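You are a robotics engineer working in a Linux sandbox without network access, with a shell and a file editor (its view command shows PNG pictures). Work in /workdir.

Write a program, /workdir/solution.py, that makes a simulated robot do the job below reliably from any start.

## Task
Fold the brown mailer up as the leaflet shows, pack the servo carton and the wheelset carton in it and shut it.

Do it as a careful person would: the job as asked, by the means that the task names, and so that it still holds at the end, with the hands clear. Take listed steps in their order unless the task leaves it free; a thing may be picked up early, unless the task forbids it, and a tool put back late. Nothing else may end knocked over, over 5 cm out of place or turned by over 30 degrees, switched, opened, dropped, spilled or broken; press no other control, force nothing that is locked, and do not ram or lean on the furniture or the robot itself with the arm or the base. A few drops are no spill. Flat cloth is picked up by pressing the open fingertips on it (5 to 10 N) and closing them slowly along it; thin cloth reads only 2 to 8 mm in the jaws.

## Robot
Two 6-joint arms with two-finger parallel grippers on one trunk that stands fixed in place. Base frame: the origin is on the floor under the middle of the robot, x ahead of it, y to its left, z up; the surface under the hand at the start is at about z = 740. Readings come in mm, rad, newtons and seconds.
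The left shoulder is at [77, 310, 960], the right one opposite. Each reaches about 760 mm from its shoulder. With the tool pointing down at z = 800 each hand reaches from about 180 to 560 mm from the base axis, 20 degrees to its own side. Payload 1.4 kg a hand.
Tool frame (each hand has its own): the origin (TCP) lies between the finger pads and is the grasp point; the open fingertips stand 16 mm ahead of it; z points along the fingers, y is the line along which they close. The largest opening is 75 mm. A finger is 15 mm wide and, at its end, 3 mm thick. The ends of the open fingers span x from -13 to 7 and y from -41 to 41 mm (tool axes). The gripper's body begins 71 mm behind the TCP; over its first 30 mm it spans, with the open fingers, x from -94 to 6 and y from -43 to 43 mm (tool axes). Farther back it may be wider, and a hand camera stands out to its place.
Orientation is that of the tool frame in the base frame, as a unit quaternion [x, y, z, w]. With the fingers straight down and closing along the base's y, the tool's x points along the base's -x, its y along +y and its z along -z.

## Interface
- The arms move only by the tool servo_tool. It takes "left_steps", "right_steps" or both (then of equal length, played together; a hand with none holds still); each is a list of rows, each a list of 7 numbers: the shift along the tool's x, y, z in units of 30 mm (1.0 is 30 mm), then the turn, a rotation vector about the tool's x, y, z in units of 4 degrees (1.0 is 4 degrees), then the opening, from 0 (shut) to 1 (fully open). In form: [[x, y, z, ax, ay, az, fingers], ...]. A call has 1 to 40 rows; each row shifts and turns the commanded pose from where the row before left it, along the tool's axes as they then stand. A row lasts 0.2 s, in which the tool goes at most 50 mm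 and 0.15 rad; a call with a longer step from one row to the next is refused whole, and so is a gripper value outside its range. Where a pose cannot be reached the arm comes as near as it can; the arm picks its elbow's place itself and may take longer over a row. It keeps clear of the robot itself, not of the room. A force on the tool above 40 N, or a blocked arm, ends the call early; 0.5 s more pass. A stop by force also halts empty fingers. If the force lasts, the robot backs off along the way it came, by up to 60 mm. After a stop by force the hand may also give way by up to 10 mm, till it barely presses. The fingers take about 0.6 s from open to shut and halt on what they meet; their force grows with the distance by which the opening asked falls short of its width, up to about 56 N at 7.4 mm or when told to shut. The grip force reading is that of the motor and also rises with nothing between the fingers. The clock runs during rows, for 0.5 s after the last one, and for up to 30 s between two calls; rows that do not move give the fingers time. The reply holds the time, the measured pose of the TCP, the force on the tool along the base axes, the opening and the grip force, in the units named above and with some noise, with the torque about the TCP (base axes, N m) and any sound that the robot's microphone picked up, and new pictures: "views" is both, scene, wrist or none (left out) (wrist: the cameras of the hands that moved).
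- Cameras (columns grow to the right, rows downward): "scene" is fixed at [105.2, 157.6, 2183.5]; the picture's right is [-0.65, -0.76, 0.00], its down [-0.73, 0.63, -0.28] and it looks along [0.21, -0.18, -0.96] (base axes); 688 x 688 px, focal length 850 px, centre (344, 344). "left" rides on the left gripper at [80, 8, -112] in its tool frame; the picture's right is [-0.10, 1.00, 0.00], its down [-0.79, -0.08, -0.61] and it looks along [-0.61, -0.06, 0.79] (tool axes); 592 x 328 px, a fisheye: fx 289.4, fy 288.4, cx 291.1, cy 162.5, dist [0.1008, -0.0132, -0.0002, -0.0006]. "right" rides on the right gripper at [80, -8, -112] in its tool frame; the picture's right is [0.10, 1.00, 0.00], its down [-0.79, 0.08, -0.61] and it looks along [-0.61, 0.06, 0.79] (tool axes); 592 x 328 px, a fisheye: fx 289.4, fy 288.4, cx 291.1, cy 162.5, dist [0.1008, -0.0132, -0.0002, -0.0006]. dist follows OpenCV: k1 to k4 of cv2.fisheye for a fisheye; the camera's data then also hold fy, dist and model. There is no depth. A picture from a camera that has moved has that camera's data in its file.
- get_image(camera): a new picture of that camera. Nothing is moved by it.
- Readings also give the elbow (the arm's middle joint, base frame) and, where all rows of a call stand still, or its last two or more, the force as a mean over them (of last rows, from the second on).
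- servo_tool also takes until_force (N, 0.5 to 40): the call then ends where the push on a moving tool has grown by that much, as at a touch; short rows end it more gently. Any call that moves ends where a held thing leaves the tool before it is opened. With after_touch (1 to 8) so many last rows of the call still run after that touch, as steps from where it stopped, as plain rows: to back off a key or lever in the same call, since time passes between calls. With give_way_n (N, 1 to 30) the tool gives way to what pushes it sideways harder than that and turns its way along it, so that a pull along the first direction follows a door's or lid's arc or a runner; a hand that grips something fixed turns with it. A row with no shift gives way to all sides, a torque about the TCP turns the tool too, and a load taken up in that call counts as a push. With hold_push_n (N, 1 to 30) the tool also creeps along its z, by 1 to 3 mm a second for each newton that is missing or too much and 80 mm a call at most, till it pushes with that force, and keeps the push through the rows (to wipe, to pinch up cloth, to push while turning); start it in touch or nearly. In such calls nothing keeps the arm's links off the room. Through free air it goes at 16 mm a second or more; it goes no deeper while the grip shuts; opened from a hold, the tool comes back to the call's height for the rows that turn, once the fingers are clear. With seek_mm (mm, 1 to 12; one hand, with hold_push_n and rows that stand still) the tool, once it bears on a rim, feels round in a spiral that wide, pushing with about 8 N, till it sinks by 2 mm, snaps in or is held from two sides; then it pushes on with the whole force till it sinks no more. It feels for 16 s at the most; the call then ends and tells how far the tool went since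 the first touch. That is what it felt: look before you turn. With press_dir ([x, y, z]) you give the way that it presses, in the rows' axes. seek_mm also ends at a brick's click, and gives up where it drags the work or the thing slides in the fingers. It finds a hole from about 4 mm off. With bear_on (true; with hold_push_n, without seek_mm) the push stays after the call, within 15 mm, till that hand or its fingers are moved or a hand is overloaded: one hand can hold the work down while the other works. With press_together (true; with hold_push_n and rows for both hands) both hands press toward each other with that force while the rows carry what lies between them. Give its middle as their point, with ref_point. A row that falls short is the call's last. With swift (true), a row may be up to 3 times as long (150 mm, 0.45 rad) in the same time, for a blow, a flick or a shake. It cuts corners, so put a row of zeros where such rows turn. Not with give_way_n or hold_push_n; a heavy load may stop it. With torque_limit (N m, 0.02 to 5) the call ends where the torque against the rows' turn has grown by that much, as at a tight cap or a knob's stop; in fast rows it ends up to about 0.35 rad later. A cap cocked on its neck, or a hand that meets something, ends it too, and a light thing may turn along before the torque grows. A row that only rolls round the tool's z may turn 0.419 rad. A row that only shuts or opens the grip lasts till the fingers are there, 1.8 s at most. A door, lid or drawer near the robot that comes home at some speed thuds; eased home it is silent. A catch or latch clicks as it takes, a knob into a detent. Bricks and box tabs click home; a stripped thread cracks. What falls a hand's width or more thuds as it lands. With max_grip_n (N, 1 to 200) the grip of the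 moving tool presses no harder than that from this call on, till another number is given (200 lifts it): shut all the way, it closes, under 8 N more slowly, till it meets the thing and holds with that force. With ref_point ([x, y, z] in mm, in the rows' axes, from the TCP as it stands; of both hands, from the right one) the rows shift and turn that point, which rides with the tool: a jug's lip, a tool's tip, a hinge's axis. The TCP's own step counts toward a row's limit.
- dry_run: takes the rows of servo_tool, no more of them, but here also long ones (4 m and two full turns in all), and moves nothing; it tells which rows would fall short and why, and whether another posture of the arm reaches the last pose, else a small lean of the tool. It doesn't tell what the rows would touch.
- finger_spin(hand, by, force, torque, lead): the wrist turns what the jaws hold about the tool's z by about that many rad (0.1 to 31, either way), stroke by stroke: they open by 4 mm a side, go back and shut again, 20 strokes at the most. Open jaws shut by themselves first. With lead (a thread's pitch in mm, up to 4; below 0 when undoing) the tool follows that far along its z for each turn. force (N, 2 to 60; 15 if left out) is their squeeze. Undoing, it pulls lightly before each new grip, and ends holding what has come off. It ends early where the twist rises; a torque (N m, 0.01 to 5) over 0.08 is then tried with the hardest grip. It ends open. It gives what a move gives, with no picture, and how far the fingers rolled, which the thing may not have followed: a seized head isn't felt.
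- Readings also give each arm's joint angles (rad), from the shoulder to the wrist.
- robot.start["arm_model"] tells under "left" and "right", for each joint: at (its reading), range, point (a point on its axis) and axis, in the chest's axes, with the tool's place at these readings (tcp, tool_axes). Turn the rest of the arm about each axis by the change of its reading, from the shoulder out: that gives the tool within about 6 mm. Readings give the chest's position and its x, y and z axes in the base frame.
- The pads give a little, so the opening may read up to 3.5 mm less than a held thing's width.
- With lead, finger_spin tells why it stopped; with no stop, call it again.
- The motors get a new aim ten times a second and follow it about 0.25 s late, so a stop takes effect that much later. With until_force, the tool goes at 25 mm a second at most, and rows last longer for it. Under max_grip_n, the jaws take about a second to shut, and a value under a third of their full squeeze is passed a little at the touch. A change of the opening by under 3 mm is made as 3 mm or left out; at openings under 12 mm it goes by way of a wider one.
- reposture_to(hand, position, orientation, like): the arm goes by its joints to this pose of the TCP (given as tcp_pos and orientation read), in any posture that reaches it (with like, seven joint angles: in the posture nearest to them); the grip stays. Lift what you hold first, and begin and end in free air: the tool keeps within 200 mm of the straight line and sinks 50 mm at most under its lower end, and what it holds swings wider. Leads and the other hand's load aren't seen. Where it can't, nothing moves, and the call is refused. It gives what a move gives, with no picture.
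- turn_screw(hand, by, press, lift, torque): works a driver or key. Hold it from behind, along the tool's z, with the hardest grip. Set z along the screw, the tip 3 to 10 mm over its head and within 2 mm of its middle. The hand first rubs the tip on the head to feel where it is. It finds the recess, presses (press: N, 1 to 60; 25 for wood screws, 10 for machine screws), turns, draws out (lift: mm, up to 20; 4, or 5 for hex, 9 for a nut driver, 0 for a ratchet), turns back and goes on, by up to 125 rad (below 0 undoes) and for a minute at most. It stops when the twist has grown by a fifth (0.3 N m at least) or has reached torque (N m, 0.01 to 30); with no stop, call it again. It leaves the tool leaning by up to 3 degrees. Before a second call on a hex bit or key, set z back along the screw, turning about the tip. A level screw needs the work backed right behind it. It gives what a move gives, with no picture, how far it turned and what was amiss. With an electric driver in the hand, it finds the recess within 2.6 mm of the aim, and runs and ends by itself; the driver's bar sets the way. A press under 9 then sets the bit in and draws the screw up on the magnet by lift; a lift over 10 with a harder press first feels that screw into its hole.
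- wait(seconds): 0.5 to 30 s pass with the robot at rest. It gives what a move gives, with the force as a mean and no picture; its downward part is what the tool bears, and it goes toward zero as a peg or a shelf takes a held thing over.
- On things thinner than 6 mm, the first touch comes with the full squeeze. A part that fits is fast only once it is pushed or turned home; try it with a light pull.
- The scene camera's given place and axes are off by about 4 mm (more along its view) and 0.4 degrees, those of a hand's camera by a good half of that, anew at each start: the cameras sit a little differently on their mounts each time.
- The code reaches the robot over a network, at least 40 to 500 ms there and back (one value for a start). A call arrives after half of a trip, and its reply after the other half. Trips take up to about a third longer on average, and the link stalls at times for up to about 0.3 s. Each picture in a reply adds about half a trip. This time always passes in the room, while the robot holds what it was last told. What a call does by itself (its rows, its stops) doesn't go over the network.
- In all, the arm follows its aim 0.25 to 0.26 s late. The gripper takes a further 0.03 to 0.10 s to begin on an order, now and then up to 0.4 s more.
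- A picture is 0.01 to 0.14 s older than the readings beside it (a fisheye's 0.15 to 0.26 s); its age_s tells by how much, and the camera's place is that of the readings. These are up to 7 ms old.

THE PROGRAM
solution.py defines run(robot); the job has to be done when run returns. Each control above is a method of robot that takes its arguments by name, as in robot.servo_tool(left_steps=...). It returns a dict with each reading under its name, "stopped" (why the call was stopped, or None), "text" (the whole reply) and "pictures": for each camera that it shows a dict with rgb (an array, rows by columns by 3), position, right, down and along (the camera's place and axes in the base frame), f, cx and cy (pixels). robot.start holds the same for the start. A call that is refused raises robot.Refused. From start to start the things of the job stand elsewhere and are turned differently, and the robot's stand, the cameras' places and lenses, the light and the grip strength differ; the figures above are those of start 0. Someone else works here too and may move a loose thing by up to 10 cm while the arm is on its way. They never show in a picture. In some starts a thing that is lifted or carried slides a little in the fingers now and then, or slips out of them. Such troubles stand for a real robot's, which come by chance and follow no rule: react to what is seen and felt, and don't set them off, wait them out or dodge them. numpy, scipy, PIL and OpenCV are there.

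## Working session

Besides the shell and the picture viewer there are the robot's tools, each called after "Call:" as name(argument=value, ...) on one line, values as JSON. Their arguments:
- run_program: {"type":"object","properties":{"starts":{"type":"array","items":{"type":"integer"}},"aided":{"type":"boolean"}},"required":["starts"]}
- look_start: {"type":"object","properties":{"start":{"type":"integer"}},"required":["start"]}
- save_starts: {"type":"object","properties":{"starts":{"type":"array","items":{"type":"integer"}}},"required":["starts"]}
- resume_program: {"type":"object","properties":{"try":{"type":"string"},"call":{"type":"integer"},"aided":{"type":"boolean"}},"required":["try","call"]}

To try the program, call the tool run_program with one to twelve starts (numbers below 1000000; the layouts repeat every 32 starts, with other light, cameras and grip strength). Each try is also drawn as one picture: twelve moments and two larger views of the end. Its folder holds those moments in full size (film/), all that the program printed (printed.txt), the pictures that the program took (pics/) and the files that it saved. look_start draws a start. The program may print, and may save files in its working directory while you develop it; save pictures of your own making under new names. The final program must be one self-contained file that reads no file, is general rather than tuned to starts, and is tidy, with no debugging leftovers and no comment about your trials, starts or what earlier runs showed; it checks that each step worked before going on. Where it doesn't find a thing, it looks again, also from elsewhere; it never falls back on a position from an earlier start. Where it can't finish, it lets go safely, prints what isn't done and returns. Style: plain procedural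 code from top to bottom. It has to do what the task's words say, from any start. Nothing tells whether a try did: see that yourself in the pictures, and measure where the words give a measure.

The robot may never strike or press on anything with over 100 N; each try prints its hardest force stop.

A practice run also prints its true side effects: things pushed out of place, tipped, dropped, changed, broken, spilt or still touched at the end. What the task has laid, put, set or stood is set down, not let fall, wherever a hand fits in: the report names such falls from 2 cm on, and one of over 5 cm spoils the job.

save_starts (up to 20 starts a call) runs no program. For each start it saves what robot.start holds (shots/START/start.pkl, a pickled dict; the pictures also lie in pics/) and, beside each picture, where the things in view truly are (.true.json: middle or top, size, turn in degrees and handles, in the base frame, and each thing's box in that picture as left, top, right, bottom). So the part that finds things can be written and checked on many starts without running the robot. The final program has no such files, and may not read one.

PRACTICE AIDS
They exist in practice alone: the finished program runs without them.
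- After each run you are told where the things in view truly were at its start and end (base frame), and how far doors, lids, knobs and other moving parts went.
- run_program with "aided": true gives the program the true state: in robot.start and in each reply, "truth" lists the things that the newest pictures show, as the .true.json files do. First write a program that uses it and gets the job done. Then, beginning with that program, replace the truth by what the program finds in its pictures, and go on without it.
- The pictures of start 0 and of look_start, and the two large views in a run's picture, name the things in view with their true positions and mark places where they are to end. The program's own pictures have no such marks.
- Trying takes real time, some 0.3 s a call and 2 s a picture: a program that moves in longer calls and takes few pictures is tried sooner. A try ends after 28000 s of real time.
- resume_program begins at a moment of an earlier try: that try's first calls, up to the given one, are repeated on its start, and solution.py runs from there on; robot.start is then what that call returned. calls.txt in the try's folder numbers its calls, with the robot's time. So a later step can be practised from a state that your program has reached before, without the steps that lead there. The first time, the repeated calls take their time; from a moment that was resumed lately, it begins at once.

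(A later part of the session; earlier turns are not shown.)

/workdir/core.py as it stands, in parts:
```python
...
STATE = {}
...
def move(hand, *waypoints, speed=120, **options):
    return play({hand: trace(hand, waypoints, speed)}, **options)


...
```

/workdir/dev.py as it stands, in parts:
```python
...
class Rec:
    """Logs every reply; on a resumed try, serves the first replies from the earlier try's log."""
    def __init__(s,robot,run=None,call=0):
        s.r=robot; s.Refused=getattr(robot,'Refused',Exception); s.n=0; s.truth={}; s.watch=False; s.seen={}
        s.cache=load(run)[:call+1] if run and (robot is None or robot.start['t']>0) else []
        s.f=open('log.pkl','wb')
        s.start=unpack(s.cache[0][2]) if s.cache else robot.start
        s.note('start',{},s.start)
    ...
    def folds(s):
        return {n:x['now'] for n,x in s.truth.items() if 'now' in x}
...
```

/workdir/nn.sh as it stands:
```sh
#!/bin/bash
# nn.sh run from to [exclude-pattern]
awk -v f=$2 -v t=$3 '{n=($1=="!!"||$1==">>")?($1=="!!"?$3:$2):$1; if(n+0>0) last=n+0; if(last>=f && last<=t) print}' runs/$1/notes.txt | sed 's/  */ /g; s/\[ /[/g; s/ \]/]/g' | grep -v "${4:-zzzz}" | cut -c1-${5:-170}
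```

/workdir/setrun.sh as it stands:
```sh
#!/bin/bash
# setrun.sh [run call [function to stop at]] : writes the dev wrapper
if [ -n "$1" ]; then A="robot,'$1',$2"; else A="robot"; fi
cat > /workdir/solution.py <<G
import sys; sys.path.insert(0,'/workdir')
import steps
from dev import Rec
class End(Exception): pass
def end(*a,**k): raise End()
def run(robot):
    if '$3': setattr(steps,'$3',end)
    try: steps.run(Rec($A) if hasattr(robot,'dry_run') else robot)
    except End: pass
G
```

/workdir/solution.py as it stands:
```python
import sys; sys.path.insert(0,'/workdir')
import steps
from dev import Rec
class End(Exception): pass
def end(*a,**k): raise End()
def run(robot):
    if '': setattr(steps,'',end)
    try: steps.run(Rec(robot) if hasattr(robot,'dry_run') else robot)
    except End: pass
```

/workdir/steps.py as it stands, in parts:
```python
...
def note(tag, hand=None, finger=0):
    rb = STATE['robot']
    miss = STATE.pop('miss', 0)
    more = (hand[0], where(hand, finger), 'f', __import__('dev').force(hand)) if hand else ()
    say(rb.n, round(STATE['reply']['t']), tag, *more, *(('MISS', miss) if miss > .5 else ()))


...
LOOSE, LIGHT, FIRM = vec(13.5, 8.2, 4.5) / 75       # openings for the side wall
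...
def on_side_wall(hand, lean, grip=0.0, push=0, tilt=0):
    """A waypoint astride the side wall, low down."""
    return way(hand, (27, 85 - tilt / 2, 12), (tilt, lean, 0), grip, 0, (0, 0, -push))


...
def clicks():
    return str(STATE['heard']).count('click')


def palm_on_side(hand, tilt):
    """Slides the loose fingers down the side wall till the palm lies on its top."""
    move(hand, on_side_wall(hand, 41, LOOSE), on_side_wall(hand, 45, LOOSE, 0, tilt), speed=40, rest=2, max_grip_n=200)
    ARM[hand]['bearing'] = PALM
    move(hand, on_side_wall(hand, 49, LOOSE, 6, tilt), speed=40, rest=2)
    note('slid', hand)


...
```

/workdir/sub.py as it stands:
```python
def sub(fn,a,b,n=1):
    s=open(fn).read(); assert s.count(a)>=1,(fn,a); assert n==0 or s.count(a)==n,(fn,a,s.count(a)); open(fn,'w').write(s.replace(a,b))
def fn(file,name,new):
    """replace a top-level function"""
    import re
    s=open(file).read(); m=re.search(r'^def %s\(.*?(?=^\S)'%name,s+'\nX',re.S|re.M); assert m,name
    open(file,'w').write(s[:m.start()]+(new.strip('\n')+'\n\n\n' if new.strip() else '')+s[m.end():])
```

```bash
cd /workdir && python3 - <<'E'
from sub import *
sub('dev.py',"def __init__(s,robot,run=None,call=0):","def __init__(s,robot,run=None,call=0,watch=False):")
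sub('dev.py',"s.watch=False;","s.watch=watch;")
sub('setrun.sh',"""A="robot,'$1',$2\"""","""A="robot,'$1',$2,'$4'\"""")
E
cat setrun.sh | head -4; python3 sheet.py 063_start21 604 645 slr 3; ./nn.sh 063_start21 631 780 "polar\|pinched\|packed\|hover\|took" 300 | sed 's/L[A-Z][A-Z]=[0-9.]* //g; s/R[A-Z][A-Z]=[0-9.]* //g' | cut -c1-170 | head -60
```

```text
#!/bin/bash
# setrun.sh [run call [function to stop at]] : writes the dev wrapper
if [ -n "$1" ]; then A="robot,'$1',$2,'$4'"; else A="robot"; fi
cat > /workdir/solution.py <<G
631 1116 shut r [-61.3 -1.4 143.8] f [-0.4 -0.3 0.3]
635 look [407.5 7.4 6.1] err [-16.5 1.4 8.1] cost -30456 wrong 965 [-5185, -5068, -710] l=48 | 
637 look [387.8 -12.9 38.1] err [-36.2 -18.9 40.1] cost -55034 wrong 7101 [158, 118, -3608] l=20 | BW=91.0 FW=90.7 lid=52.6 TF=54.4
639 look [406.7 7.2 7.3] err [-17.3 1.2 9.3] cost -28796 wrong 1060 [] l=46 | 
645 look [405.2 6.4 7.3] err [-18.8 0.4 9.3] cost -18959 wrong 57 [] l=48 | BW=91.0 FW=90.7 lid=52.6 TF=54.4
647 1160 pinned l [-6.9 86.7 61.9] f [-0.2 -0.1 -16.9]
648 look [405.2 6.9 7.3] err [-18.8 0.9 9.3] cost -18553 wrong 57 [] l=48 | BW=90.9 FW=90.6 lid=52.6 TF=54.4
651 1165 astride r [-56.7 -5.1 138.1] f [-0.1 -0.1 0.3]
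652 1166 fork 49 85 w 56/58 short [5.4 9.3 10.8] lead [1.6 0. 3.2] [424. 5. -2.] r [-57.1 3.5 102.5] f [0.9 -0.6 -0.6]
653 1167 fork 46 100 w 48/48 short [5.6 9.7 8.8] lead [3.3 0. 5.9] [424. 5. -2.] r [-49.4 3.8 103.] f [1.4 -0.4 -0.2]
654 1168 fork 44 107 w 44/44 short [2.3 8.1 4.9] lead [4.9 0. 9.3] [424. 5. -2.] r [-40.2 2.8 108.5] f [1. 0.4 1.2]
655 1169 fork 45 117 w 41/39 short [4.7 9.8 4.] lead [8.2 0. 12.1] [424. 6. -1.] r [-39.3 4.2 105.5] f [2.4 -0.4 -0.9]
656 1170 fork 48 122 w 38/37 short [2.3 10.4 1.9] lead [9.8 0. 13.4] [424. 6. -1.] r [-36.2 5.1 102.2] f [3.5 -0.9 -2.1]
657 1172 fork 56 122 w 38/37 short [-0.3 11.3 0.6] lead [9.5 0. 13.8] [424. 6. -1.] r [-38. 6.4 91.1] f [2.9 -0.3 -0.3]
658 1173 fork 64 115 w 41/40 short [-3. 10.1 -1.3] lead [7.5 0. 12.9] [424. 6. -1.] r [-41.9 5.5 80.2] f [2.9 -0.5 -0.6]
659 1175 fork 67 98 w 44/44 short [0.8 6.6 -1.3] lead [8. 0. 12.] [424. 6. -1.] r [-53.5 1.7 82.7] f [-0.8 0.6 0.3]
660 1176 down 71 r [-10.2 -0.8 90.5] f [-1.5 -0. 0.2]
661 1178 down 80 r [-14.8 -1.8 77.9] f [-1.1 0.2 0.4]
662 1180 down 90 r [-14.8 -2. 71.8] f [-0.6 -0.4 -2.7]
663 1181 down 90 r [-15.2 -1.9 70.3] f [-0.3 -0.8 -7.6]
664 1188 pressed r [-15.1 -1.3 69.1] f [-0.4 -0.9 -8.1]
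665 1191 shut r [-63.6 -3.6 143.] f [-0.1 -0.1 0.7]
669 look [407.7 6.9 6.7] err [-16.3 1.9 7.7] cost -30596 wrong 1043 [-5071, -4942, -600] l=49 | 
671 look [394.2 -25.4 42.8] err [-29.8 -30.4 43.8] cost -53144 wrong 9694 [197, 201, -182] l=20 | BW=91.0 FW=90.7 lid=53.5 TF=52.1
673 look [407.1 6.2 8.2] err [-16.9 1.2 9.2] cost -29207 wrong 1114 [] l=47 | 
679 look [405.4 5.7 8.2] err [-18.6 0.7 9.2] cost -19719 wrong 81 [] l=47 | BW=91.0 FW=90.7 lid=53.5 TF=52.1
681 1236 pinned l [-5.7 85.5 62.5] f [-0.1 0. -16.8]
682 look [405.4 5.7 8.2] err [-18.6 0.7 9.2] cost -19388 wrong 86 [] l=47 | BW=90.9 FW=90.7 lid=53.5 TF=52.1
685 1240 astride r [-55.6 -4.5 139.5] f [-0.4 0.3 1.6]
686 1242 fork 48 85 w 59/58 short [4.7 9.5 12.2] lead [1.4 0. 3.6] [424. 5. -1.] r [-57. 3.7 102.9] f [0.4 -0.1 0.4]
687 1242 fork 46 100 w 48/48 short [4. 9.9 8.2] lead [2.6 0. 6.1] [424. 5. -1.] r [-47.5 4.1 104.6] f [1.5 -0.6 -1.]
688 1244 fork 44 107 w 44/44 short [3.9 10.4 7.7] lead [5.3 0. 11.5] [424. 5. -1.] r [-42.3 4.7 105.9] f [0.9 0.3 2.]
689 1245 fork 45 120 w 38/38 short [4.7 11.7 2.] lead [8.6 0. 12.9] [425. 5. 0.] r [-37.3 6. 107.1] f [2.6 -0.8 -1.3]
690 1246 fork 48 125 w 35/35 short [3.2 12.7 3.] lead [10.9 0. 15.] [425. 5. 0.] r [-35.2 7.2 101.1] f [3.4 -0.8 -1.5]
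691 1248 fork 56 125 w 35/35 short [0.4 12.9 1.5] lead [11.2 0. 15.] [425. 5. 0.] r [-36.9 7.9 90.4] f [3.6 -0.7 -1.3]
692 1249 fork 64 118 w 38/39 short [-2.5 11.3 0.5] lead [9.4 0. 15.] [425. 5. 0.] r [-40.3 6.9 78.7] f [3.4 -0.7 -1.5]
693 1250 fork 67 98 w 44/44 short [-0.4 9.1 0.3] lead [9.1 0. 15.] [425. 5. 0.] r [-53. 4.3 81.2] f [-1.7 1. 2.5]
694 1252 down 71 r [-10.3 -0.2 90.7] f [-1.7 -0.1 0.7]
695 1254 down 80 r [-15.5 -1.2 77.3] f [-1.3 0.4 1.2]
696 1255 down 90 r [-15.4 -1.3 71.2] f [-0.6 -0.4 -2.5]
697 1257 down 90 r [-15.7 -1.1 69.9] f [-0.5 -0.6 -7.3]
698 1263 pressed r [-16.2 -1.2 69.1] f [-0.5 -0.5 -7.2]
699 1266 shut r [-62.2 -4.2 143.] f [-0.3 -0. 0.5]
703 look [409.3 5.4 7.7] err [-15.7 1.4 7.7] cost -30372 wrong 945 [-5035, -4886, -518] l=49 | 
705 look [409.3 3.5 8.3] err [-15.7 -0.5 8.3] cost -52863 wrong 7360 [-151, -299, -102] l=46 | BW=91.0 FW=90.7 lid=53.5 TF=52.1
707 look [408.7 5.8 7.5] err [-16.3 1.8 7.5] cost -30479 wrong 956 [] l=49 | 
713 look [407.2 4.6 8.1] err [-17.8 0.6 8.1] cost -19153 wrong 99 [] l=49 | BW=91.0 FW=90.7 lid=53.5 TF=52.1
715 1311 pinned l [-36.7 118.3 11.9] f [-0.9 1.6 -4.9]
716 look [407.8 3.9 8.] err [-17.2 -0.1 8.] cost -17753 wrong 0 [] l=49 | BW=90.9 FW=90.7 lid=53.5 TF=52.1
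720 1316 astride r [-58.6 -3.5 134.2] f [-0. 0. 1.5]
721 1318 fork 49 85 w 59/58 short [5.1 9.2 12.5] lead [1.5 0. 3.7] [427. 5. 0.] r [-58.6 3.3 99.8] f [0.6 -0.3 -0.1]
722 1318 fork 46 100 w 48/48 short [-0.6 6.8 6.5] lead [1.3 0. 5.7] [433. 7. -1.] r [-42.9 1.6 104.4] f [0.3 -0. 0.1]
723 1320 fork 44 107 w 43/44 short [-4.2 5.9 2.3] lead [-1.6 0. 7.3] [439. 7. 0.] r [-33.2 1.2 110.6] f [0.1 0.3 0.6]
724 1321 fork 45 123 w 36/36 short [3. 9.8 3.6] lead [0.5 0. 9.8] [442. 7. 0.] r [-33.4 4.3 104.4] f [0.8 -0.3 -0.1]
725 1322 fork 48 128 w 33/34 short [0.8 9.1 0.3] lead [1.1 0. 10.] [446. 8. 0.] r [-30. 3.9 102.7] f [1.8 -0.7 -1.7]
726 1323 fork 56 128 w 33/34 short [-2.2 9.2 -2.3] lead [-0.5 0. 8.4] [449. 9. 0.] r [-31.3 4.4 93.5] f [1.9 -0.8 -1.5]
727 1324 fork 64 121 w 36/37 short [-3.1 9.7 -2.] lead [-2.6 0. 7.] [449. 8. 0.] r [-36.9 5.1 80.7] f [-0.8 0.2 1.1]
728 1326 fork 67 98 w 42/44 short [7.7 5.9 4.] lead [2.8 0. 9.8] [442. 7. 0.] r [-59.5 -0.1 77.4] f [-1.9 1. 1.4]
729 1328 down 71 r [-12.6 -1.6 89.7] f [-1.7 0.4 1.5]
730 1330 down 80 r [-17.3 -1.4 75.8] f [-1.1 0.6 1.3]
```

View /workdir/v/a.png

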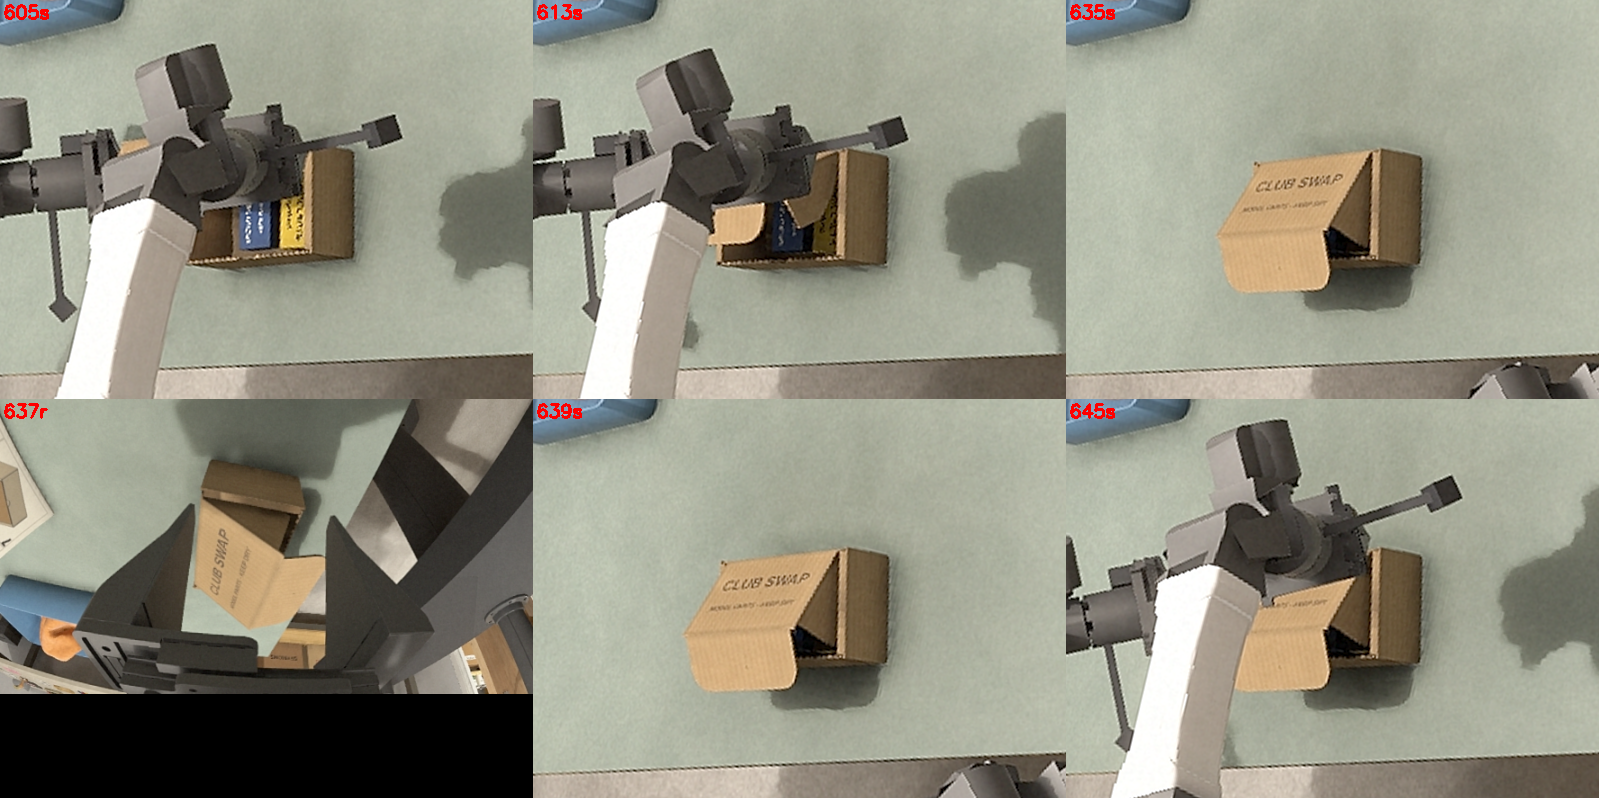

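```bash
cd /workdir && ./setrun.sh 063_start21 613 is_shut both; cat solution.py
```

```text
import sys; sys.path.insert(0,'/workdir')
import steps
from dev import Rec
class End(Exception): pass
def end(*a,**k): raise End()
def run(robot):
    if 'is_shut': setattr(steps,'is_shut',end)
    try: steps.run(Rec(robot,'063_start21',613,'both') if hasattr(robot,'dry_run') else robot)
    except End: pass
```

Call:
resume_program(try="063_start21", call=613, aided=true)

```text
start 21: the program ran to its end; ended at 1151 s after 21 calls; force stops 0; side effects: none; picture: runs/064_start21/film.png
truly, at the start (base frame, mm): brown mailer middle [475.0, -112.0, 741.0], turned 19.0 degrees; servo carton middle [486.0, 265.0, 750.0], turned 43.0 degrees; brown mailer inside top [473.0, -108.0, 743.0], turned 19.0 degrees; wheelset carton middle [519.0, -386.0, 749.0], turned -109.0 degrees; brown mailer left front ear middle [400.0, -228.0, 741.0], turned to -0.0 degrees (shut 90.0, open 0.0); brown mailer left wall top middle [327.0, -164.0, 741.0], turned to 0.0 degrees (shut 90.0, open 0.0); brown mailer left outer wall middle [360.0, -152.0, 741.0], turned to -0.0 degrees (shut 90.0, open 0.0); brown mailer left inner wall middle [293.0, -175.0, 741.0], turned to 0.0 degrees (shut 90.0, open 0.0); brown mailer front wall middle [503.0, -193.0, 741.0], turned to 0.0 degrees (shut 90.0, open 0.0); brown mailer left lid wing middle [323.0, 16.0, 741.0], turned to 0.0 degrees (shut 90.0, open 0.0); brown mailer tuck flap middle [391.0, 126.0, 741.0], turned to -0.0 degrees (shut 90.0, open 0.0); brown mailer left back ear middle [344.0, -68.0, 741.0], turned to 0.0 degrees (shut 90.0, open 0.0); brown mailer lid middle [418.0, 50.0, 741.0], turned to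 -0.0 degrees (shut 90.0, open 0.0); brown mailer back wall middle [446.0, -30.0, 741.0], turned to -0.0 degrees (shut 90.0, open 0.0); brown mailer right front ear middle [605.0, -156.0, 741.0], turned to -0.0 degrees (shut 90.0, open 0.0); brown mailer right lid wing middle [513.0, 83.0, 741.0], turned to 0.0 degrees (shut 90.0, open 0.0)
truly, at the end (base frame, mm): brown mailer middle [424.0, 6.0, 741.0], turned -92.0 degrees; servo carton middle [422.0, 35.0, 753.0], turned -2.0 degrees; wheelset carton middle [421.0, -20.0, 752.0], turned 176.0 degrees
truly, parts that move: brown mailer left front ear turns from 90 (shut) to 0 (open) degrees: -0 at the start, -4.6 to 148.5 on the way, 89.5 at the end; brown mailer left wall top turns from 90 (shut) to 0 (open) degrees: 0 at the start, 0 to 81.3 on the way, 79.8 at the end; brown mailer left outer wall turns from 90 (shut) to 0 (open) degrees: -0 at the start, -0 to 90.4 on the way, 89.7 at the end; brown mailer left inner wall turns from 90 (shut) to 0 (open) degrees: 0 at the start, 0 to 118.3 on the way, 99.4 at the end; brown mailer front wall turns from 90 (shut) to 0 (open) degrees: 0 at the start, 0 to 137.1 on the way, 90.7 at the end; brown mailer left lid wing turns from 90 (shut) to 0 (open) degrees: 0 at the start, -0.7 to 160.8 on the way, 94.6 at the end; brown mailer tuck flap turns from 90 (shut) to 0 (open) degrees: -0 at the start, -0.1 to 110.8 on the way, 54.9 at the end; brown mailer left back ear turns from 90 (shut) to 0 (open) degrees: 0 at the start, -0.9 to 151.3 on the way, 89.5 at the end
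```

```bash
cd /workdir; ./nn.sh 064_start21 612 640 "polar\|pinched\|packed\|hover\|took" 200; python3 sheet.py 064_start21 617 630 r 4
```

```text
613 ~ L=22 BW=91
613 look [417.9 4.4 -1.9] err [-6.1 -2.6 0.1] cost -10505 wrong 0 [] l=25 | BW=90.9 FW=90.3 LBE=89.5 LIW=99.4 LLW=94.6 LOW=89.7 LWT=79.9 lid=22.1 RBE=89.5 RIW=98.7 RLW=92.8 RWT=80.6 TF=64.6
617 1112 astride r [-19. -5.7 177.] f [-0. 0.1 0.2]
618 ~ TF=85 L=30
618 1113 fork 26 85 w 59/58 short [-0.9 -0.8 6.2] lead [-0.3 0. 1.9] [424. 7. -2.] r [-24.5 -5.9 143.6] f [0.8 1. -0.1]
619 ~ TF=91 L=39
619 1115 fork 35 100 w 50/48 short [4.1 5.8 4.8] lead [0.9 0. 3.3] [424. 7. -2.] r [-36.2 0.8 125.] f [1.5 -0.3 -1.4]
620 ~ TF=100 L=46
620 1117 fork 44 107 w 44/44 short [2.9 6.5 2.6] lead [3. 0. 5.2] [424. 7. -2.] r [-39.8 1.5 110.7] f [1.9 -0.2 -1.9]
621 ~ TF=104
621 1118 fork 45 112 w 41/41 short [2.5 6.8 0.6] lead [4.7 0. 5.6] [424. 7. -2.] r [-37.3 1.8 109.8] f [2.5 -0.7 -2.8]
622 ~ TF=109 L=48
622 1119 fork 48 117 w 38/39 short [2. 7.8 -0.2] lead [6.1 0. 5.5] [424. 7. -2.] r [-35.9 2.9 105.] f [3.6 -1.2 -3.6]
623 ~ TF=111 L=57
623 1121 fork 56 117 w 38/39 short [1.9 8.2 1.3] lead [7.5 0. 6.4] [424. 7. -2.] r [-40.3 3.4 90.8] f [3.4 -0.4 -2.2]
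624 ~ L=62
624 1122 fork 64 110 w 42/42 short [-2.4 8.7 -0.1] lead [5.8 0. 6.3] [424. 7. -2.] r [-42.8 3.8 79.4] f [2.7 -0.4 -1.1]
625 ~ TF=107 L=60
625 1124 fork 67 98 w 42/44 short [-3.7 4.7 -2.9] lead [3.2 0. 4.3] [424. 7. -2.] r [-47. -0.4 83.9] f [-0.5 -0.1 -2.6]
626 ~ TF=73
626 1126 down 71 r [-4.7 -3.3 97.7] f [-2.5 0.4 0.1]
627 ~ TF=65 L=76
627 1128 down 80 r [-10.5 -2.5 81.5] f [-1.9 0.7 0.9]
628 ~ TF=59 L=84
628 1129 down 90 r [-11.1 -2.3 71.3] f [-1.2 -0.1 -1.4]
629 ~ TF=56
629 1131 down 90 r [-11.5 -2.3 69.9] f [-1. -0.2 -5.8]
630 1138 pressed r [-11.7 -2.4 70.] f [-1. -0.2 -5.8]
631 ~ TF=55 L=53
631 1141 shut r [-60.9 -1.6 143.8] f [-0.4 -0.5 0.1]
```

View /workdir/v/a.png

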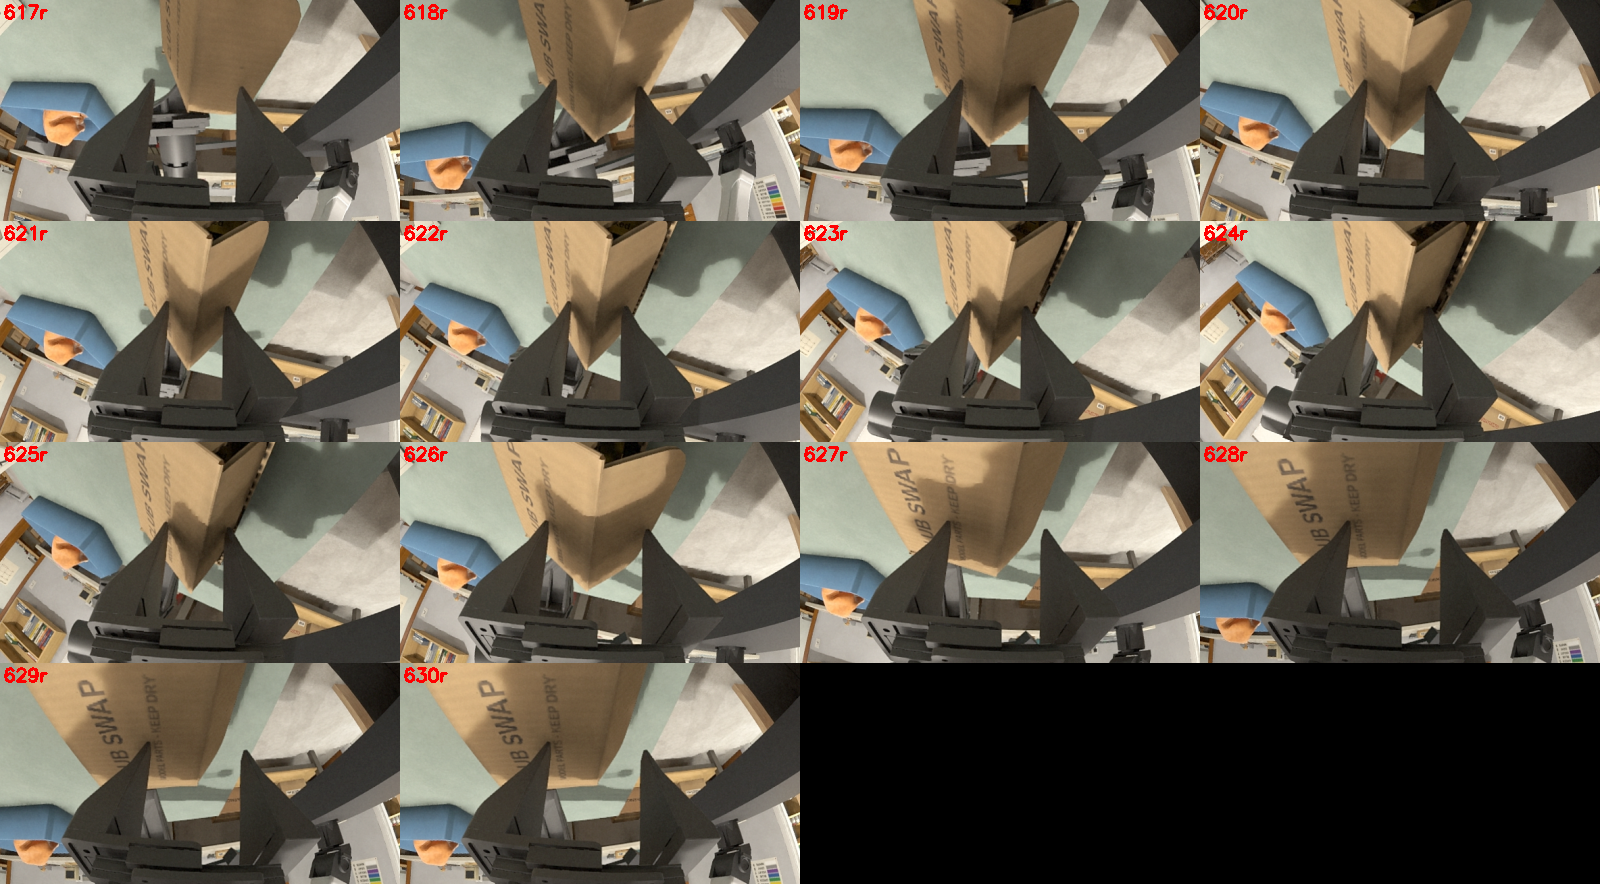

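```bash
cd /workdir && for s in 8 18 26 13 29 21; do echo == $s; grep -a "flap polar\|heard\|clamped\|ear pinched\|stopped\|regain\|peel 28\|peel 43\|squeezed\|pinned" runs/063_start$s/notes.txt | sed 's/  */ /g' | awk '{ if ($1==">>"||$1=="!!") printf "%s ", $0; else if ($3=="flap") printf "| %s flap %s,%s ", $1,$5,$6; else if ($3=="peel") printf "| %s peel %s,%s ",$1,$6,$7; else printf "| %s %s %s %s ", $1,$3,$4,$5}'; echo; done | cut -c1-2600
```

```text
== 8
| 78 peel 26,165 | 79 peel 41,166 | 153 flap 145,36 | 166 flap 145,31 | 202 flap 145,36 | 215 flap 148,31 | 229 peel 33,109 | 244 squeezed 35: 8.5 | 266 ear pinched 2.1  >> 300 ['heard: click, click'] | 340 flap 147,38 | 353 flap 146,32 | 366 peel 35,101 | 374 peel 31,109 | 389 squeezed 35: 8.5  >> 395 ['heard: click, click'] | 473 flap 163,40 | 490 clamped 2.1 r | 505 flap 109,46 | 537 flap 158,38 | 554 pinned l [-0.6 
== 18
| 67 peel 27,167 | 68 peel 42,168 | 143 flap 144,36 | 160 flap 151,35 | 196 flap 144,37 | 210 flap 145,34 | 224 peel 34,106 | 239 squeezed 35: 8.7 | 261 ear pinched 2.5  >> 307 ['heard: click, click'] | 347 flap 145,36 | 360 flap 149,33 | 373 peel 35,108 | 388 squeezed 35: 8.7  >> 392 ['heard: click, click'] | 472 flap 158,38 | 489 clamped 2.2 r | 503 flap 108,51 | 535 flap 159,38 | 552 pinned l [-1.2 
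== 26
| 77 peel 27,165 | 78 peel 41,166 | 149 flap 140,39 | 166 flap 152,33 | 201 flap 143,38 | 214 flap 148,34 | 228 peel 34,106 | 241 squeezed 35: 8.7  >> 250 ['heard: click, click'] | 286 flap 137,35 | 300 flap 146,35 | 313 peel 34,109 | 328 squeezed 35: 8.7  >> 329 ['heard: click, click'] | 407 flap 163,38 | 423 clamped 2.3 r | 438 flap 108,46 | 471 flap 156,38 | 488 pinned l [-0.6 
== 13
| 99 peel 26,163 | 100 peel 41,164 | 176 flap 145,37 | 194 flap 152,32 | 231 flap 143,36 | 244 flap 146,33 | 258 peel 33,112 | 273 squeezed 35: 8.5 | 295 ear pinched 2.1 | 357 ear pinched 2.2  >> 366 ['heard: click, click'] | 422 flap 140,35 | 435 flap 149,35 | 448 peel 33,108 | 463 squeezed 35: 8.5  >> 473 ['heard: click, click'] | 546 flap 159,37 | 563 clamped 2.1 r | 577 flap 108,50 | 609 flap 158,39 | 626 pinned l [-0.1 | 668 pinned l [-4.7 | 703 pinned l [-2.4 | 738 pinned l [-1.7 | 772 pinned l [ 
== 29
| 69 peel 27,163 | 70 peel 42,164 | 148 flap 141,36 | 165 flap 150,32 | 201 flap 146,37 | 215 flap 147,34 | 229 peel 33,107 | 244 squeezed 35: 8.6 | 266 ear pinched 2.2 | 328 ear pinched 2.2 | 389 ear pinched 2.6 | 462 squeezed 35: 23.7 | 464 squeezed 35: 19.8 | 466 squeezed 35: 9.0 | 488 ear pinched 2.2 | 550 ear pinched 2.2 | 612 ear pinched 2.2 | 685 squeezed 35: 18.2 | 687 squeezed 35: 12.2 | 689 squeezed 35: 8.3 | 711 ear pinched 2.6 | 773 ear pinched 2.2  >> 783 ['heard: click, click'] | 838 flap 152,35 | 851 flap 144,36 | 864 peel 32,110 | 879 squeezed 35: 8.6  >> 885 ['heard: click, click'] | 963 flap 157,38 | 980 clamped 2.2 r | 995 flap 109,48 | 1027 flap 161,39 | 1044 pinned l [-4.7 | 1086 pinned l [-2.7 
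== 21
| 80 peel 26,164 | 81 peel 41,166 | 157 flap 148,35 | 174 flap 150,32 | 210 flap 143,36 | 223 flap 148,34 | 237 peel 35,105 | 252 squeezed 35: 8.4 | 274 ear pinched 2.4 | 336 ear pinched 2.2  >> 343 ['heard: click, click'] | 399 flap 151,38 | 413 flap 148,35 | 426 peel 34,107 | 440 squeezed 35: 8.6  >> 449 ['heard: click, click'] | 523 flap 162,39 | 540 clamped 2.0 r | 555 flap 109,49 | 587 flap 161,39 | 604 pinned l [-4.7 | 647 pinned l [-6.9 | 681 pinned l [-5.7 | 715 pinned l [-36.7 | 750 pinned l [-4.3 
```

```bash
cd /workdir && ./nn.sh 063_start29 226 400 "polar\|pinched [0-9]\|packed\|hover\|took\|roll\|palm 2 \|palm 8 \|palm 14 " 300 | sed 's/err \[[^]]*\] cost [-0-9]* //' | cut -c1-190 | head -90
```

```text
227 490 edge l [-5.3 219.6 -2.9] f [0.8 -6.2 -0.4]
231 look [424.8 -6. -2.8] wrong 0 [] bw=81 | BW=79.4 FW=90.9 LFE=88.5 LIW=18.1 LWT=6.6 lid=5.6 RBE=89.0 RFE=86.6
235 502 before l [3.5 241.5 8.4] f [-0.1 0.2 0.4]
236 504 under l [-3.1 201.6 5.2] f [0.3 0. 0.4]
244 522 squeezed 35: 8.6 gf 40.8 l [18.1 84.7 10.4] f [3.3 -0.4 -2.6]
246 526 slid l [27.7 81.9 21.2] f [5.7 -1.3 -9.2]
249 532 palm 20 w 9.0 gf 19.3 lean 48.5 F 27 l [21.7 85.6 11.7] f [5.4 -0.5 -17.3]
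250 534 palm 26 w 9.0 gf 19.6 lean 48.2 F 32 l [20.5 85.4 9.8] f [5.1 -0. -20.5]
253 544 palm 26 w 9.0 gf 19.4 lean 48.3 F 32 l [20.6 85.8 9.6] f [5.1 -0.1 -20.6]
260 look [428.8 -9.4 -3.8] wrong 0 [] bw=82 | BW=81.7 FW=90.4 LBE=89.6 LFE=89.6 LIW=112.4 LOW=90.1 LWT=67.6 lid=5.5 RBE=89.0
268 look [429. -10.3 -3.3] wrong 0 [] bw=86 | BW=85.7 LBE=89.6 LFE=89.6 LIW=112.9 LOW=90.1 LWT=67.1 RBE=90.1 RFE=86.6
270 572 righted r [21.1 88.1 34.1] f [1.3 -0. -14.9]
272 576 slid l [35.6 83.3 22.6] f [-0.3 -0.3 -4.6]
275 582 palm 20 w 9.0 gf 23.2 lean 50.0 F 26 l [29.5 84.3 15.7] f [1.4 0.1 -14.1]
276 585 palm 26 w 9.0 gf 22.9 lean 49.4 F 28 l [26.9 84.6 10.4] f [0.9 0.7 -17.1]
279 595 palm 26 w 9.0 gf 22.6 lean 49.4 F 28 l [26.9 84.1 11.1] f [1.5 0.5 -17.7]
286 look [429.5 -11.9 -3.3] wrong 0 [] bw=86 | BW=91.3 FW=81.8 LBE=89.6 LFE=89.6 LIW=111.9 LOW=90.1 LWT=68.1 RBE=89.1
289 look [429. -11.7 -3.7] wrong 0 [] bw=86 | BW=91.3 FW=81.8 LBE=89.6 LFE=89.6 LIW=112.2 LOW=90.1 LWT=67.8 RBE=89.1 RFE=86.6
295 look [429. -12.5 -3.7] wrong 0 [] bw=86 | BW=91.2 FW=81.5 LBE=89.6 LFE=89.6 LIW=112.5 LOW=90.1 LWT=67.4 RBE=89.0 RFE=86.5
297 look [431.5 -12.8 -3.3] wrong 0 [] bw=87 | BW=91.2 FW=89.3 LBE=89.6 LFE=89.6 LIW=112.7 LOW=90.1 LWT=67.2 RBE=89.0 RFE=86.5
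300 630 palm 20 w 8.6 gf 39.3 lean 49.7 F 25 l [29. 85.2 15.3] f [1.9 -0. -14.3]
301 632 palm 26 w 8.6 gf 38.4 lean 49.1 F 30 l [26.6 85.4 10.3] f [1.1 0.6 -16.9]
304 642 palm 26 w 8.6 gf 38.9 lean 49.2 F 29 l [26.3 84.9 10.4] f [1.9 0.5 -17.9]
308 650 slid l [36.4 82.6 22.9] f [0.2 -0.5 -5.4]
311 656 palm 20 w 10.2 gf 23.5 lean 50.4 F 26 l [30.3 83.5 16.6] f [2. -0.2 -15.1]
312 658 palm 26 w 10.2 gf 23.0 lean 49.8 F 29 l [27.7 83.6 11.2] f [1.5 0.5 -18.]
315 668 palm 26 w 9.9 gf 21.8 lean 49.7 F 28 l [27.7 83.3 11.3] f [2. 0.3 -18.5]
322 look [433.2 -13.6 -3.7] wrong 0 [] bw=78 | BW=81.9 FW=90.0 LBE=89.6 LFE=89.6 LIW=110.7 LOW=90.1 LWT=69.3 RBE=89.0
330 look [434.2 -14.9 -3.1] wrong 0 [] bw=86 | BW=90.3 LBE=89.6 LFE=89.6 LIW=111.2 LOW=90.0 LWT=68.8 RBE=90.1 RFE=86.5
332 697 righted r [25.8 87.9 39.2] f [2. -0.7 -16.6]
334 702 slid l [35.7 82.9 22.9] f [0.4 -0.5 -5.4]
337 708 palm 20 w 9.6 gf 17.6 lean 50.2 F 26 l [29.5 83.1 16.1] f [2.9 -0.3 -15.7]
338 710 palm 26 w 9.6 gf 16.8 lean 49.4 F 28 l [26.6 83.6 10.4] f [2.4 0.3 -18.7]
341 720 palm 26 w 9.3 gf 16.5 lean 49.4 F 29 l [26.6 83.7 10.4] f [2.5 0.2 -18.8]
348 look [436.2 -16.5 -3.2] wrong 0 [] bw=87 | BW=91.3 FW=81.9 LBE=89.6 LFE=89.6 LIW=111.5 LOW=90.0 LWT=68.5 RFE=86.5
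351 look [434.8 -17. -3.4] wrong 0 [] bw=86 | BW=91.3 FW=81.9 LBE=89.6 LFE=89.6 LIW=111.7 LOW=90.0 LWT=68.3 RBE=89.1 RFE=86.5
357 look [434.8 -17.8 -3.4] wrong 0 [] bw=86 | BW=91.3 FW=81.7 LBE=89.6 LFE=89.6 LIW=112.0 LOW=90.1 LWT=68.0 RBE=89.0 RFE=86.5
359 look [437.7 -17.8 -2.8] wrong 0 [] bw=87 | BW=91.3 FW=89.3 LBE=89.6 LFE=89.6 LIW=112.2 LOW=90.1 LWT=67.8 RBE=89.0 RFE=86.5
362 755 palm 20 w 9.3 gf 13.5 lean 49.8 F 26 l [29.6 84.2 16.2] f [1.8 0. -14.]
363 758 palm 26 w 9.0 gf 13.1 lean 49.1 F 29 l [26.9 85.1 10.4] f [1.1 0.6 -16.6]
366 768 palm 26 w 9.3 gf 13.7 lean 49.2 F 30 l [26.5 85.4 10.2] f [0.9 0.7 -16.8]
370 776 slid l [34.7 83.1 22.4] f [0.9 -0.4 -5.9]
373 782 palm 20 w 8.6 gf 31.6 lean 50.1 F 26 l [29.3 84.3 16.5] f [1.4 0.3 -14.]
374 784 palm 26 w 8.6 gf 31.7 lean 49.2 F 29 l [25.7 84.9 10.] f [0.9 0.9 -16.9]
377 795 palm 26 w 8.6 gf 31.8 lean 49.3 F 29 l [26.1 84.6 10.3] f [0.9 1. -16.9]
384 look [439.7 -18.8 -3.] wrong 37 [] bw=78 | BW=81.8 FW=90.1 LBE=89.6 LFE=89.6 LIW=111.5 LOW=90.0 LWT=68.5 RBE=89.0
391 look [439.4 -19.8 -2.5] wrong 0 [] bw=86 | BW=90.2 LBE=89.6 LFE=89.6 LIW=112.0 LOW=90.1 LWT=68.0 RBE=90.0 RFE=86.5
393 822 righted r [27.5 86.9 39.6] f [1.1 -0.4 -16.]
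395 826 slid l [37.5 82.8 23.7] f [-0.2 -0.2 -5.7]
398 832 palm 20 w 9.0 gf 19.2 lean 50.8 F 24 l [31.6 84.5 17.1] f [0.7 0.4 -14.2]
399 835 palm 26 w 9.0 gf 19.7 lean 50.1 F 28 l [28.9 84.5 11.5] f [0.3 0.9 -17.1]
```

```bash
cd /workdir && for a in "29 760 790" "13 345 370" "21 325 346" "8 255 302" "18 250 309" "26 240 252"; do set -- $a; echo == $1; ./nn.sh 063_start$1 $2 $3 "polar\|pinched [0-9]\|packed\|hover\|took\|roll\|palm 2 \|palm 8 \|palm 14 \|palm 20" 300 | sed 's/err \[[^]]*\] cost [-0-9]* //' | cut -c1-170; done
```

```text
== 29
760 1590 palm 26 w 9.3 gf 20.2 lean 49.8 F 28 l [27.3 86.2 10.8] f [2. 0.1 -18.9]
767 look [437.4 -6.7 -0.3] wrong 6 [] bw=78 | BW=82.3 FW=89.8 LBE=89.5 LFE=89.5 LIW=106.7 LOW=90.0 LWT=73.5 RBE=89.0
775 look [437.8 -7.4 0.] wrong 0 [] bw=86 | BW=90.6 LBE=89.5 LFE=89.5 LIW=107.1 LOW=89.9 LWT=73.1 RBE=90.2 RFE=86.3
777 1619 righted r [27. 86.4 40.3] f [2.3 -0.6 -16.9]
779 1623 slid l [32.2 83.9 21.3] f [1.1 -0.7 -5.9]
 >> 783 ['heard: click, click']
783 1631 palm 26 w 9.6 gf 13.6 lean 48.9 F 30 l [23.2 86. 8.3] f [1.9 0.5 -18.]
790 look [441.9 -7.9 -0.8] wrong 0 [] bw=87 | BW=91.2 FW=87.8 LBE=89.5 LFE=89.5 LIW=99.8 LOW=89.9 LWT=80.6
== 13
351 look [428.4 -2. 3.1] wrong 255 [] bw=79 | BW=82.3 FW=89.7 LBE=89.8 RBE=89.5 RFE=89.5 RIW=106.3 ROW=89.9 RWT=73.9
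359 look [424.7 1.1 1.5] wrong 7 [] bw=85 | BW=89.1 FW=89.6 LFE=89.2 RBE=89.5 RFE=89.5 RIW=106.8 ROW=89.9 RWT=73.3
361 689 righted l [26.5 87.8 37.] f [-1. 0.1 -13.2]
363 693 slid r [34. 82.8 23.5] f [3.1 -1.3 -8.4]
 >> 366 ['heard: click, click']
== 21
330 look [429.3 -7.9 -3.3] wrong 1 [] bw=78 | BW=82.7 FW=89.7 LBE=89.5 LFE=89.5 LIW=102.7 LOW=90.0 LWT=77.6 RFE=92.0
338 look [432.7 -7.9 -4.3] wrong 3 [] bw=87 | BW=90.2 FW=89.5 LFE=89.5 LIW=102.9 LOW=89.9 LWT=77.5 RBE=90.3 RFE=92.0
340 636 righted r [22.5 88. 33.2] f [-1.6 0.4 -11.2]
342 640 slid l [30.9 81.3 18.6] f [0.7 0. -4.6]
 >> 343 ['heard: click, click']
== 8
260 look [419.5 8.2 1.3] wrong 0 [] bw=82 | BW=81.9 FW=91.3 LBE=91.5 lid=4.8 RBE=89.7 RFE=89.6 RIW=113.2 ROW=90.1 RWT=66.8
268 look [417.3 9.8 2.4] wrong 56 [] bw=86 | BW=86.5 LBE=89.5 LFE=82.8 RBE=89.7 RFE=89.7 RIW=113.9 ROW=90.1 RWT=66.0
270 558 righted l [25.7 87.5 35.9] f [-1.1 0.2 -13.7]
272 561 slid r [34.3 84.5 22.6] f [1.8 -0.9 -7.7]
276 569 palm 26 w 8.9 gf 25.0 lean 49.9 F 29 r [27.5 91.4 12.3] f [1.8 -0.3 -18.9]
279 580 palm 26 w 8.9 gf 24.7 lean 50.0 F 31 r [27.9 90.5 13.] f [2.6 -0.4 -19.9]
286 look [421.1 11.2 2.3] wrong 0 [] bw=89 | BW=91.3 FW=82.1 LFE=82.8 lid=1.7 RBE=89.6 RFE=89.6 RIW=112.4 ROW=90.1 RWT=67.6
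289 look [421.1 13.1 2.1] wrong 0 [] bw=89 | BW=91.3 FW=82.1 LBE=90.0 LFE=82.8 lid=1.7 RBE=89.6 RFE=89.6 RIW=112.7 ROW=90.1 RWT=67.3
295 look [421.1 13.2 2.3] wrong 0 [] bw=89 | BW=91.2 FW=81.5 LBE=90.0 LFE=82.8 lid=1.7 RBE=89.6 RFE=89.6 RIW=113.0 ROW=90.1 RWT=67.0
297 look [424.3 15.2 2.2] wrong 1 [] bw=90 | BW=91.2 FW=89.6 LBE=90.0 LFE=82.8 lid=1.7 RBE=89.6 RFE=89.6 RIW=113.2 ROW=90.1 RWT=66.8
 >> 300 ['heard: click, click']
== 18
255 look [426.4 2.7 -0.4] wrong 15 [] bw=81 | BW=81.8 FW=91.3 LBE=89.6 LFE=89.6 LIW=112.1 LOW=90.1 LWT=67.9 lid=3.0 RFE=89.2
263 look [426. 2.2 -1.1] wrong 1 [] bw=86 | BW=86.3 LBE=89.6 LFE=89.6 LIW=113.0 LOW=90.1 LWT=67.0 RBE=89.8 RFE=89.2
265 556 righted r [22.6 89.5 30.3] f [-2.7 0.4 -9.5]
267 559 slid l [32.9 81.5 21.5] f [0.9 -0.1 -6.3]
271 568 palm 26 w 10.4 gf 14.3 lean 49.8 F 28 l [26.8 86.5 11.3] f [1. 0.6 -17.8]
274 578 palm 26 w 10.1 gf 13.5 lean 49.8 F 28 l [26.3 86.1 11.2] f [1.9 0.4 -18.9]
281 look [428. 3. -0.6] wrong 3 [] bw=88 | BW=91.3 FW=82.9 LBE=89.6 LFE=89.6 LIW=111.5 LOW=90.0 LWT=68.5 RFE=89.2
284 look [428. 4.8 -0.6] wrong 7 [] bw=87 | BW=91.3 FW=82.9 LBE=89.6 LFE=89.6 LIW=111.6 LOW=90.0 LWT=68.4 RBE=90.5 RFE=89.2
290 look [429.3 4. -0.6] wrong 3 [] bw=88 | BW=91.3 FW=82.2 LBE=89.6 LFE=89.6 LIW=111.9 LOW=90.0 LWT=68.1 RBE=90.5 RFE=89.2
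292 look [430.3 2.4 -0.6] wrong 2 [] bw=88 | BW=91.3 FW=89.6 LBE=89.6 LFE=89.6 LIW=112.3 LOW=90.1 LWT=67.6 RBE=90.5 RFE=89.2
296 614 palm 26 w 8.7 gf 32.8 lean 49.3 F 30 l [24.5 87.6 11.3] f [4.8 -0.3 -21.6]
299 625 palm 26 w 8.7 gf 32.7 lean 49.3 F 29 l [25.2 88.2 11.6] f [4.1 -0.2 -20.8]
303 632 slid l [33.2 81.8 21.1] f [0.6 -0.3 -5.4]
 >> 307 ['heard: click, click']
307 640 palm 26 w 10.1 gf 12.5 lean 49.6 F 26 l [26.1 88.2 9.3] f [2.4 -0.1 -19.5]
== 26
241 482 squeezed 35: 8.7 gf 40.4 l [20. 81.3 11.4] f [3.8 -0. -5.3]
243 485 slid l [30.2 79.3 21.7] f [2.4 0. -7.3]
247 493 palm 26 w 9.5 gf 14.5 lean 49.2 F 30 l [23.2 83.9 11.3] f [3.3 0.6 -19.6]
 >> 250 ['heard: click, click']
250 503 palm 26 w 9.5 gf 14.3 lean 49.4 F 29 l [23.4 84.2 10.6] f [3.9 0.4 -20.7]
```

```bash
cd /workdir && cat > x1.py <<'E'
import steps
from steps import *
class End(Exception): pass
def log(hand,tag):
    r=STATE['reply']; f=STATE['robot'].folds(); g=lambda n:f.get(n,0)
    note('%s w %.1f gf %.1f F %.0f | OW %.1f WT %.1f IW %.1f sum %.1f FW %.1f BW %.1f'%(tag,r[hand+'_width'],r[hand+'_grip_force'],r[hand+'_contact_force'][2],g(hand+' outer wall'),g(hand+' wall top'),g(hand+' inner wall'),g(hand+' wall top')+g(hand+' inner wall'),g('front wall'),g('back wall')),hand)
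def lock_side(hand):
    log(hand,'start')
    for load in (20,28,34):
        palm_on_side(hand,2.5); log(hand,'loose')
        for n in (14,load):
            move(hand,on_side_wall(hand,49,LOOSE,n,2.5),speed=40,rest=3); log(hand,'load %d'%n)
        for g in (6,12,20,35):
            move(hand,on_side_wall(hand,49,0,load,2.5),speed=40,rest=8,max_grip_n=g); log(hand,'grip %d'%g)
            if clicks()>=2: raise End()
        move(hand,on_side_wall(hand,46,0,4),rest=2); log(hand,'eased')
    raise End()
steps.lock_side=lock_side
E
cat > setx.sh <<'E'
#!/bin/bash
# setx.sh module run call
cat > /workdir/solution.py <<G
import sys; sys.path.insert(0,'/workdir')
import steps, $1
from dev import Rec
def run(robot):
    try: steps.run(Rec(robot,'$2',$3,'${4:-both}'))
    except $1.End: pass
G
E
chmod +x setx.sh; ./setx.sh x1 063_start29 244; cp steps.py steps063.py; cp core.py core063.py; cp sight.py sight063.py
```

```text
(no output)
```

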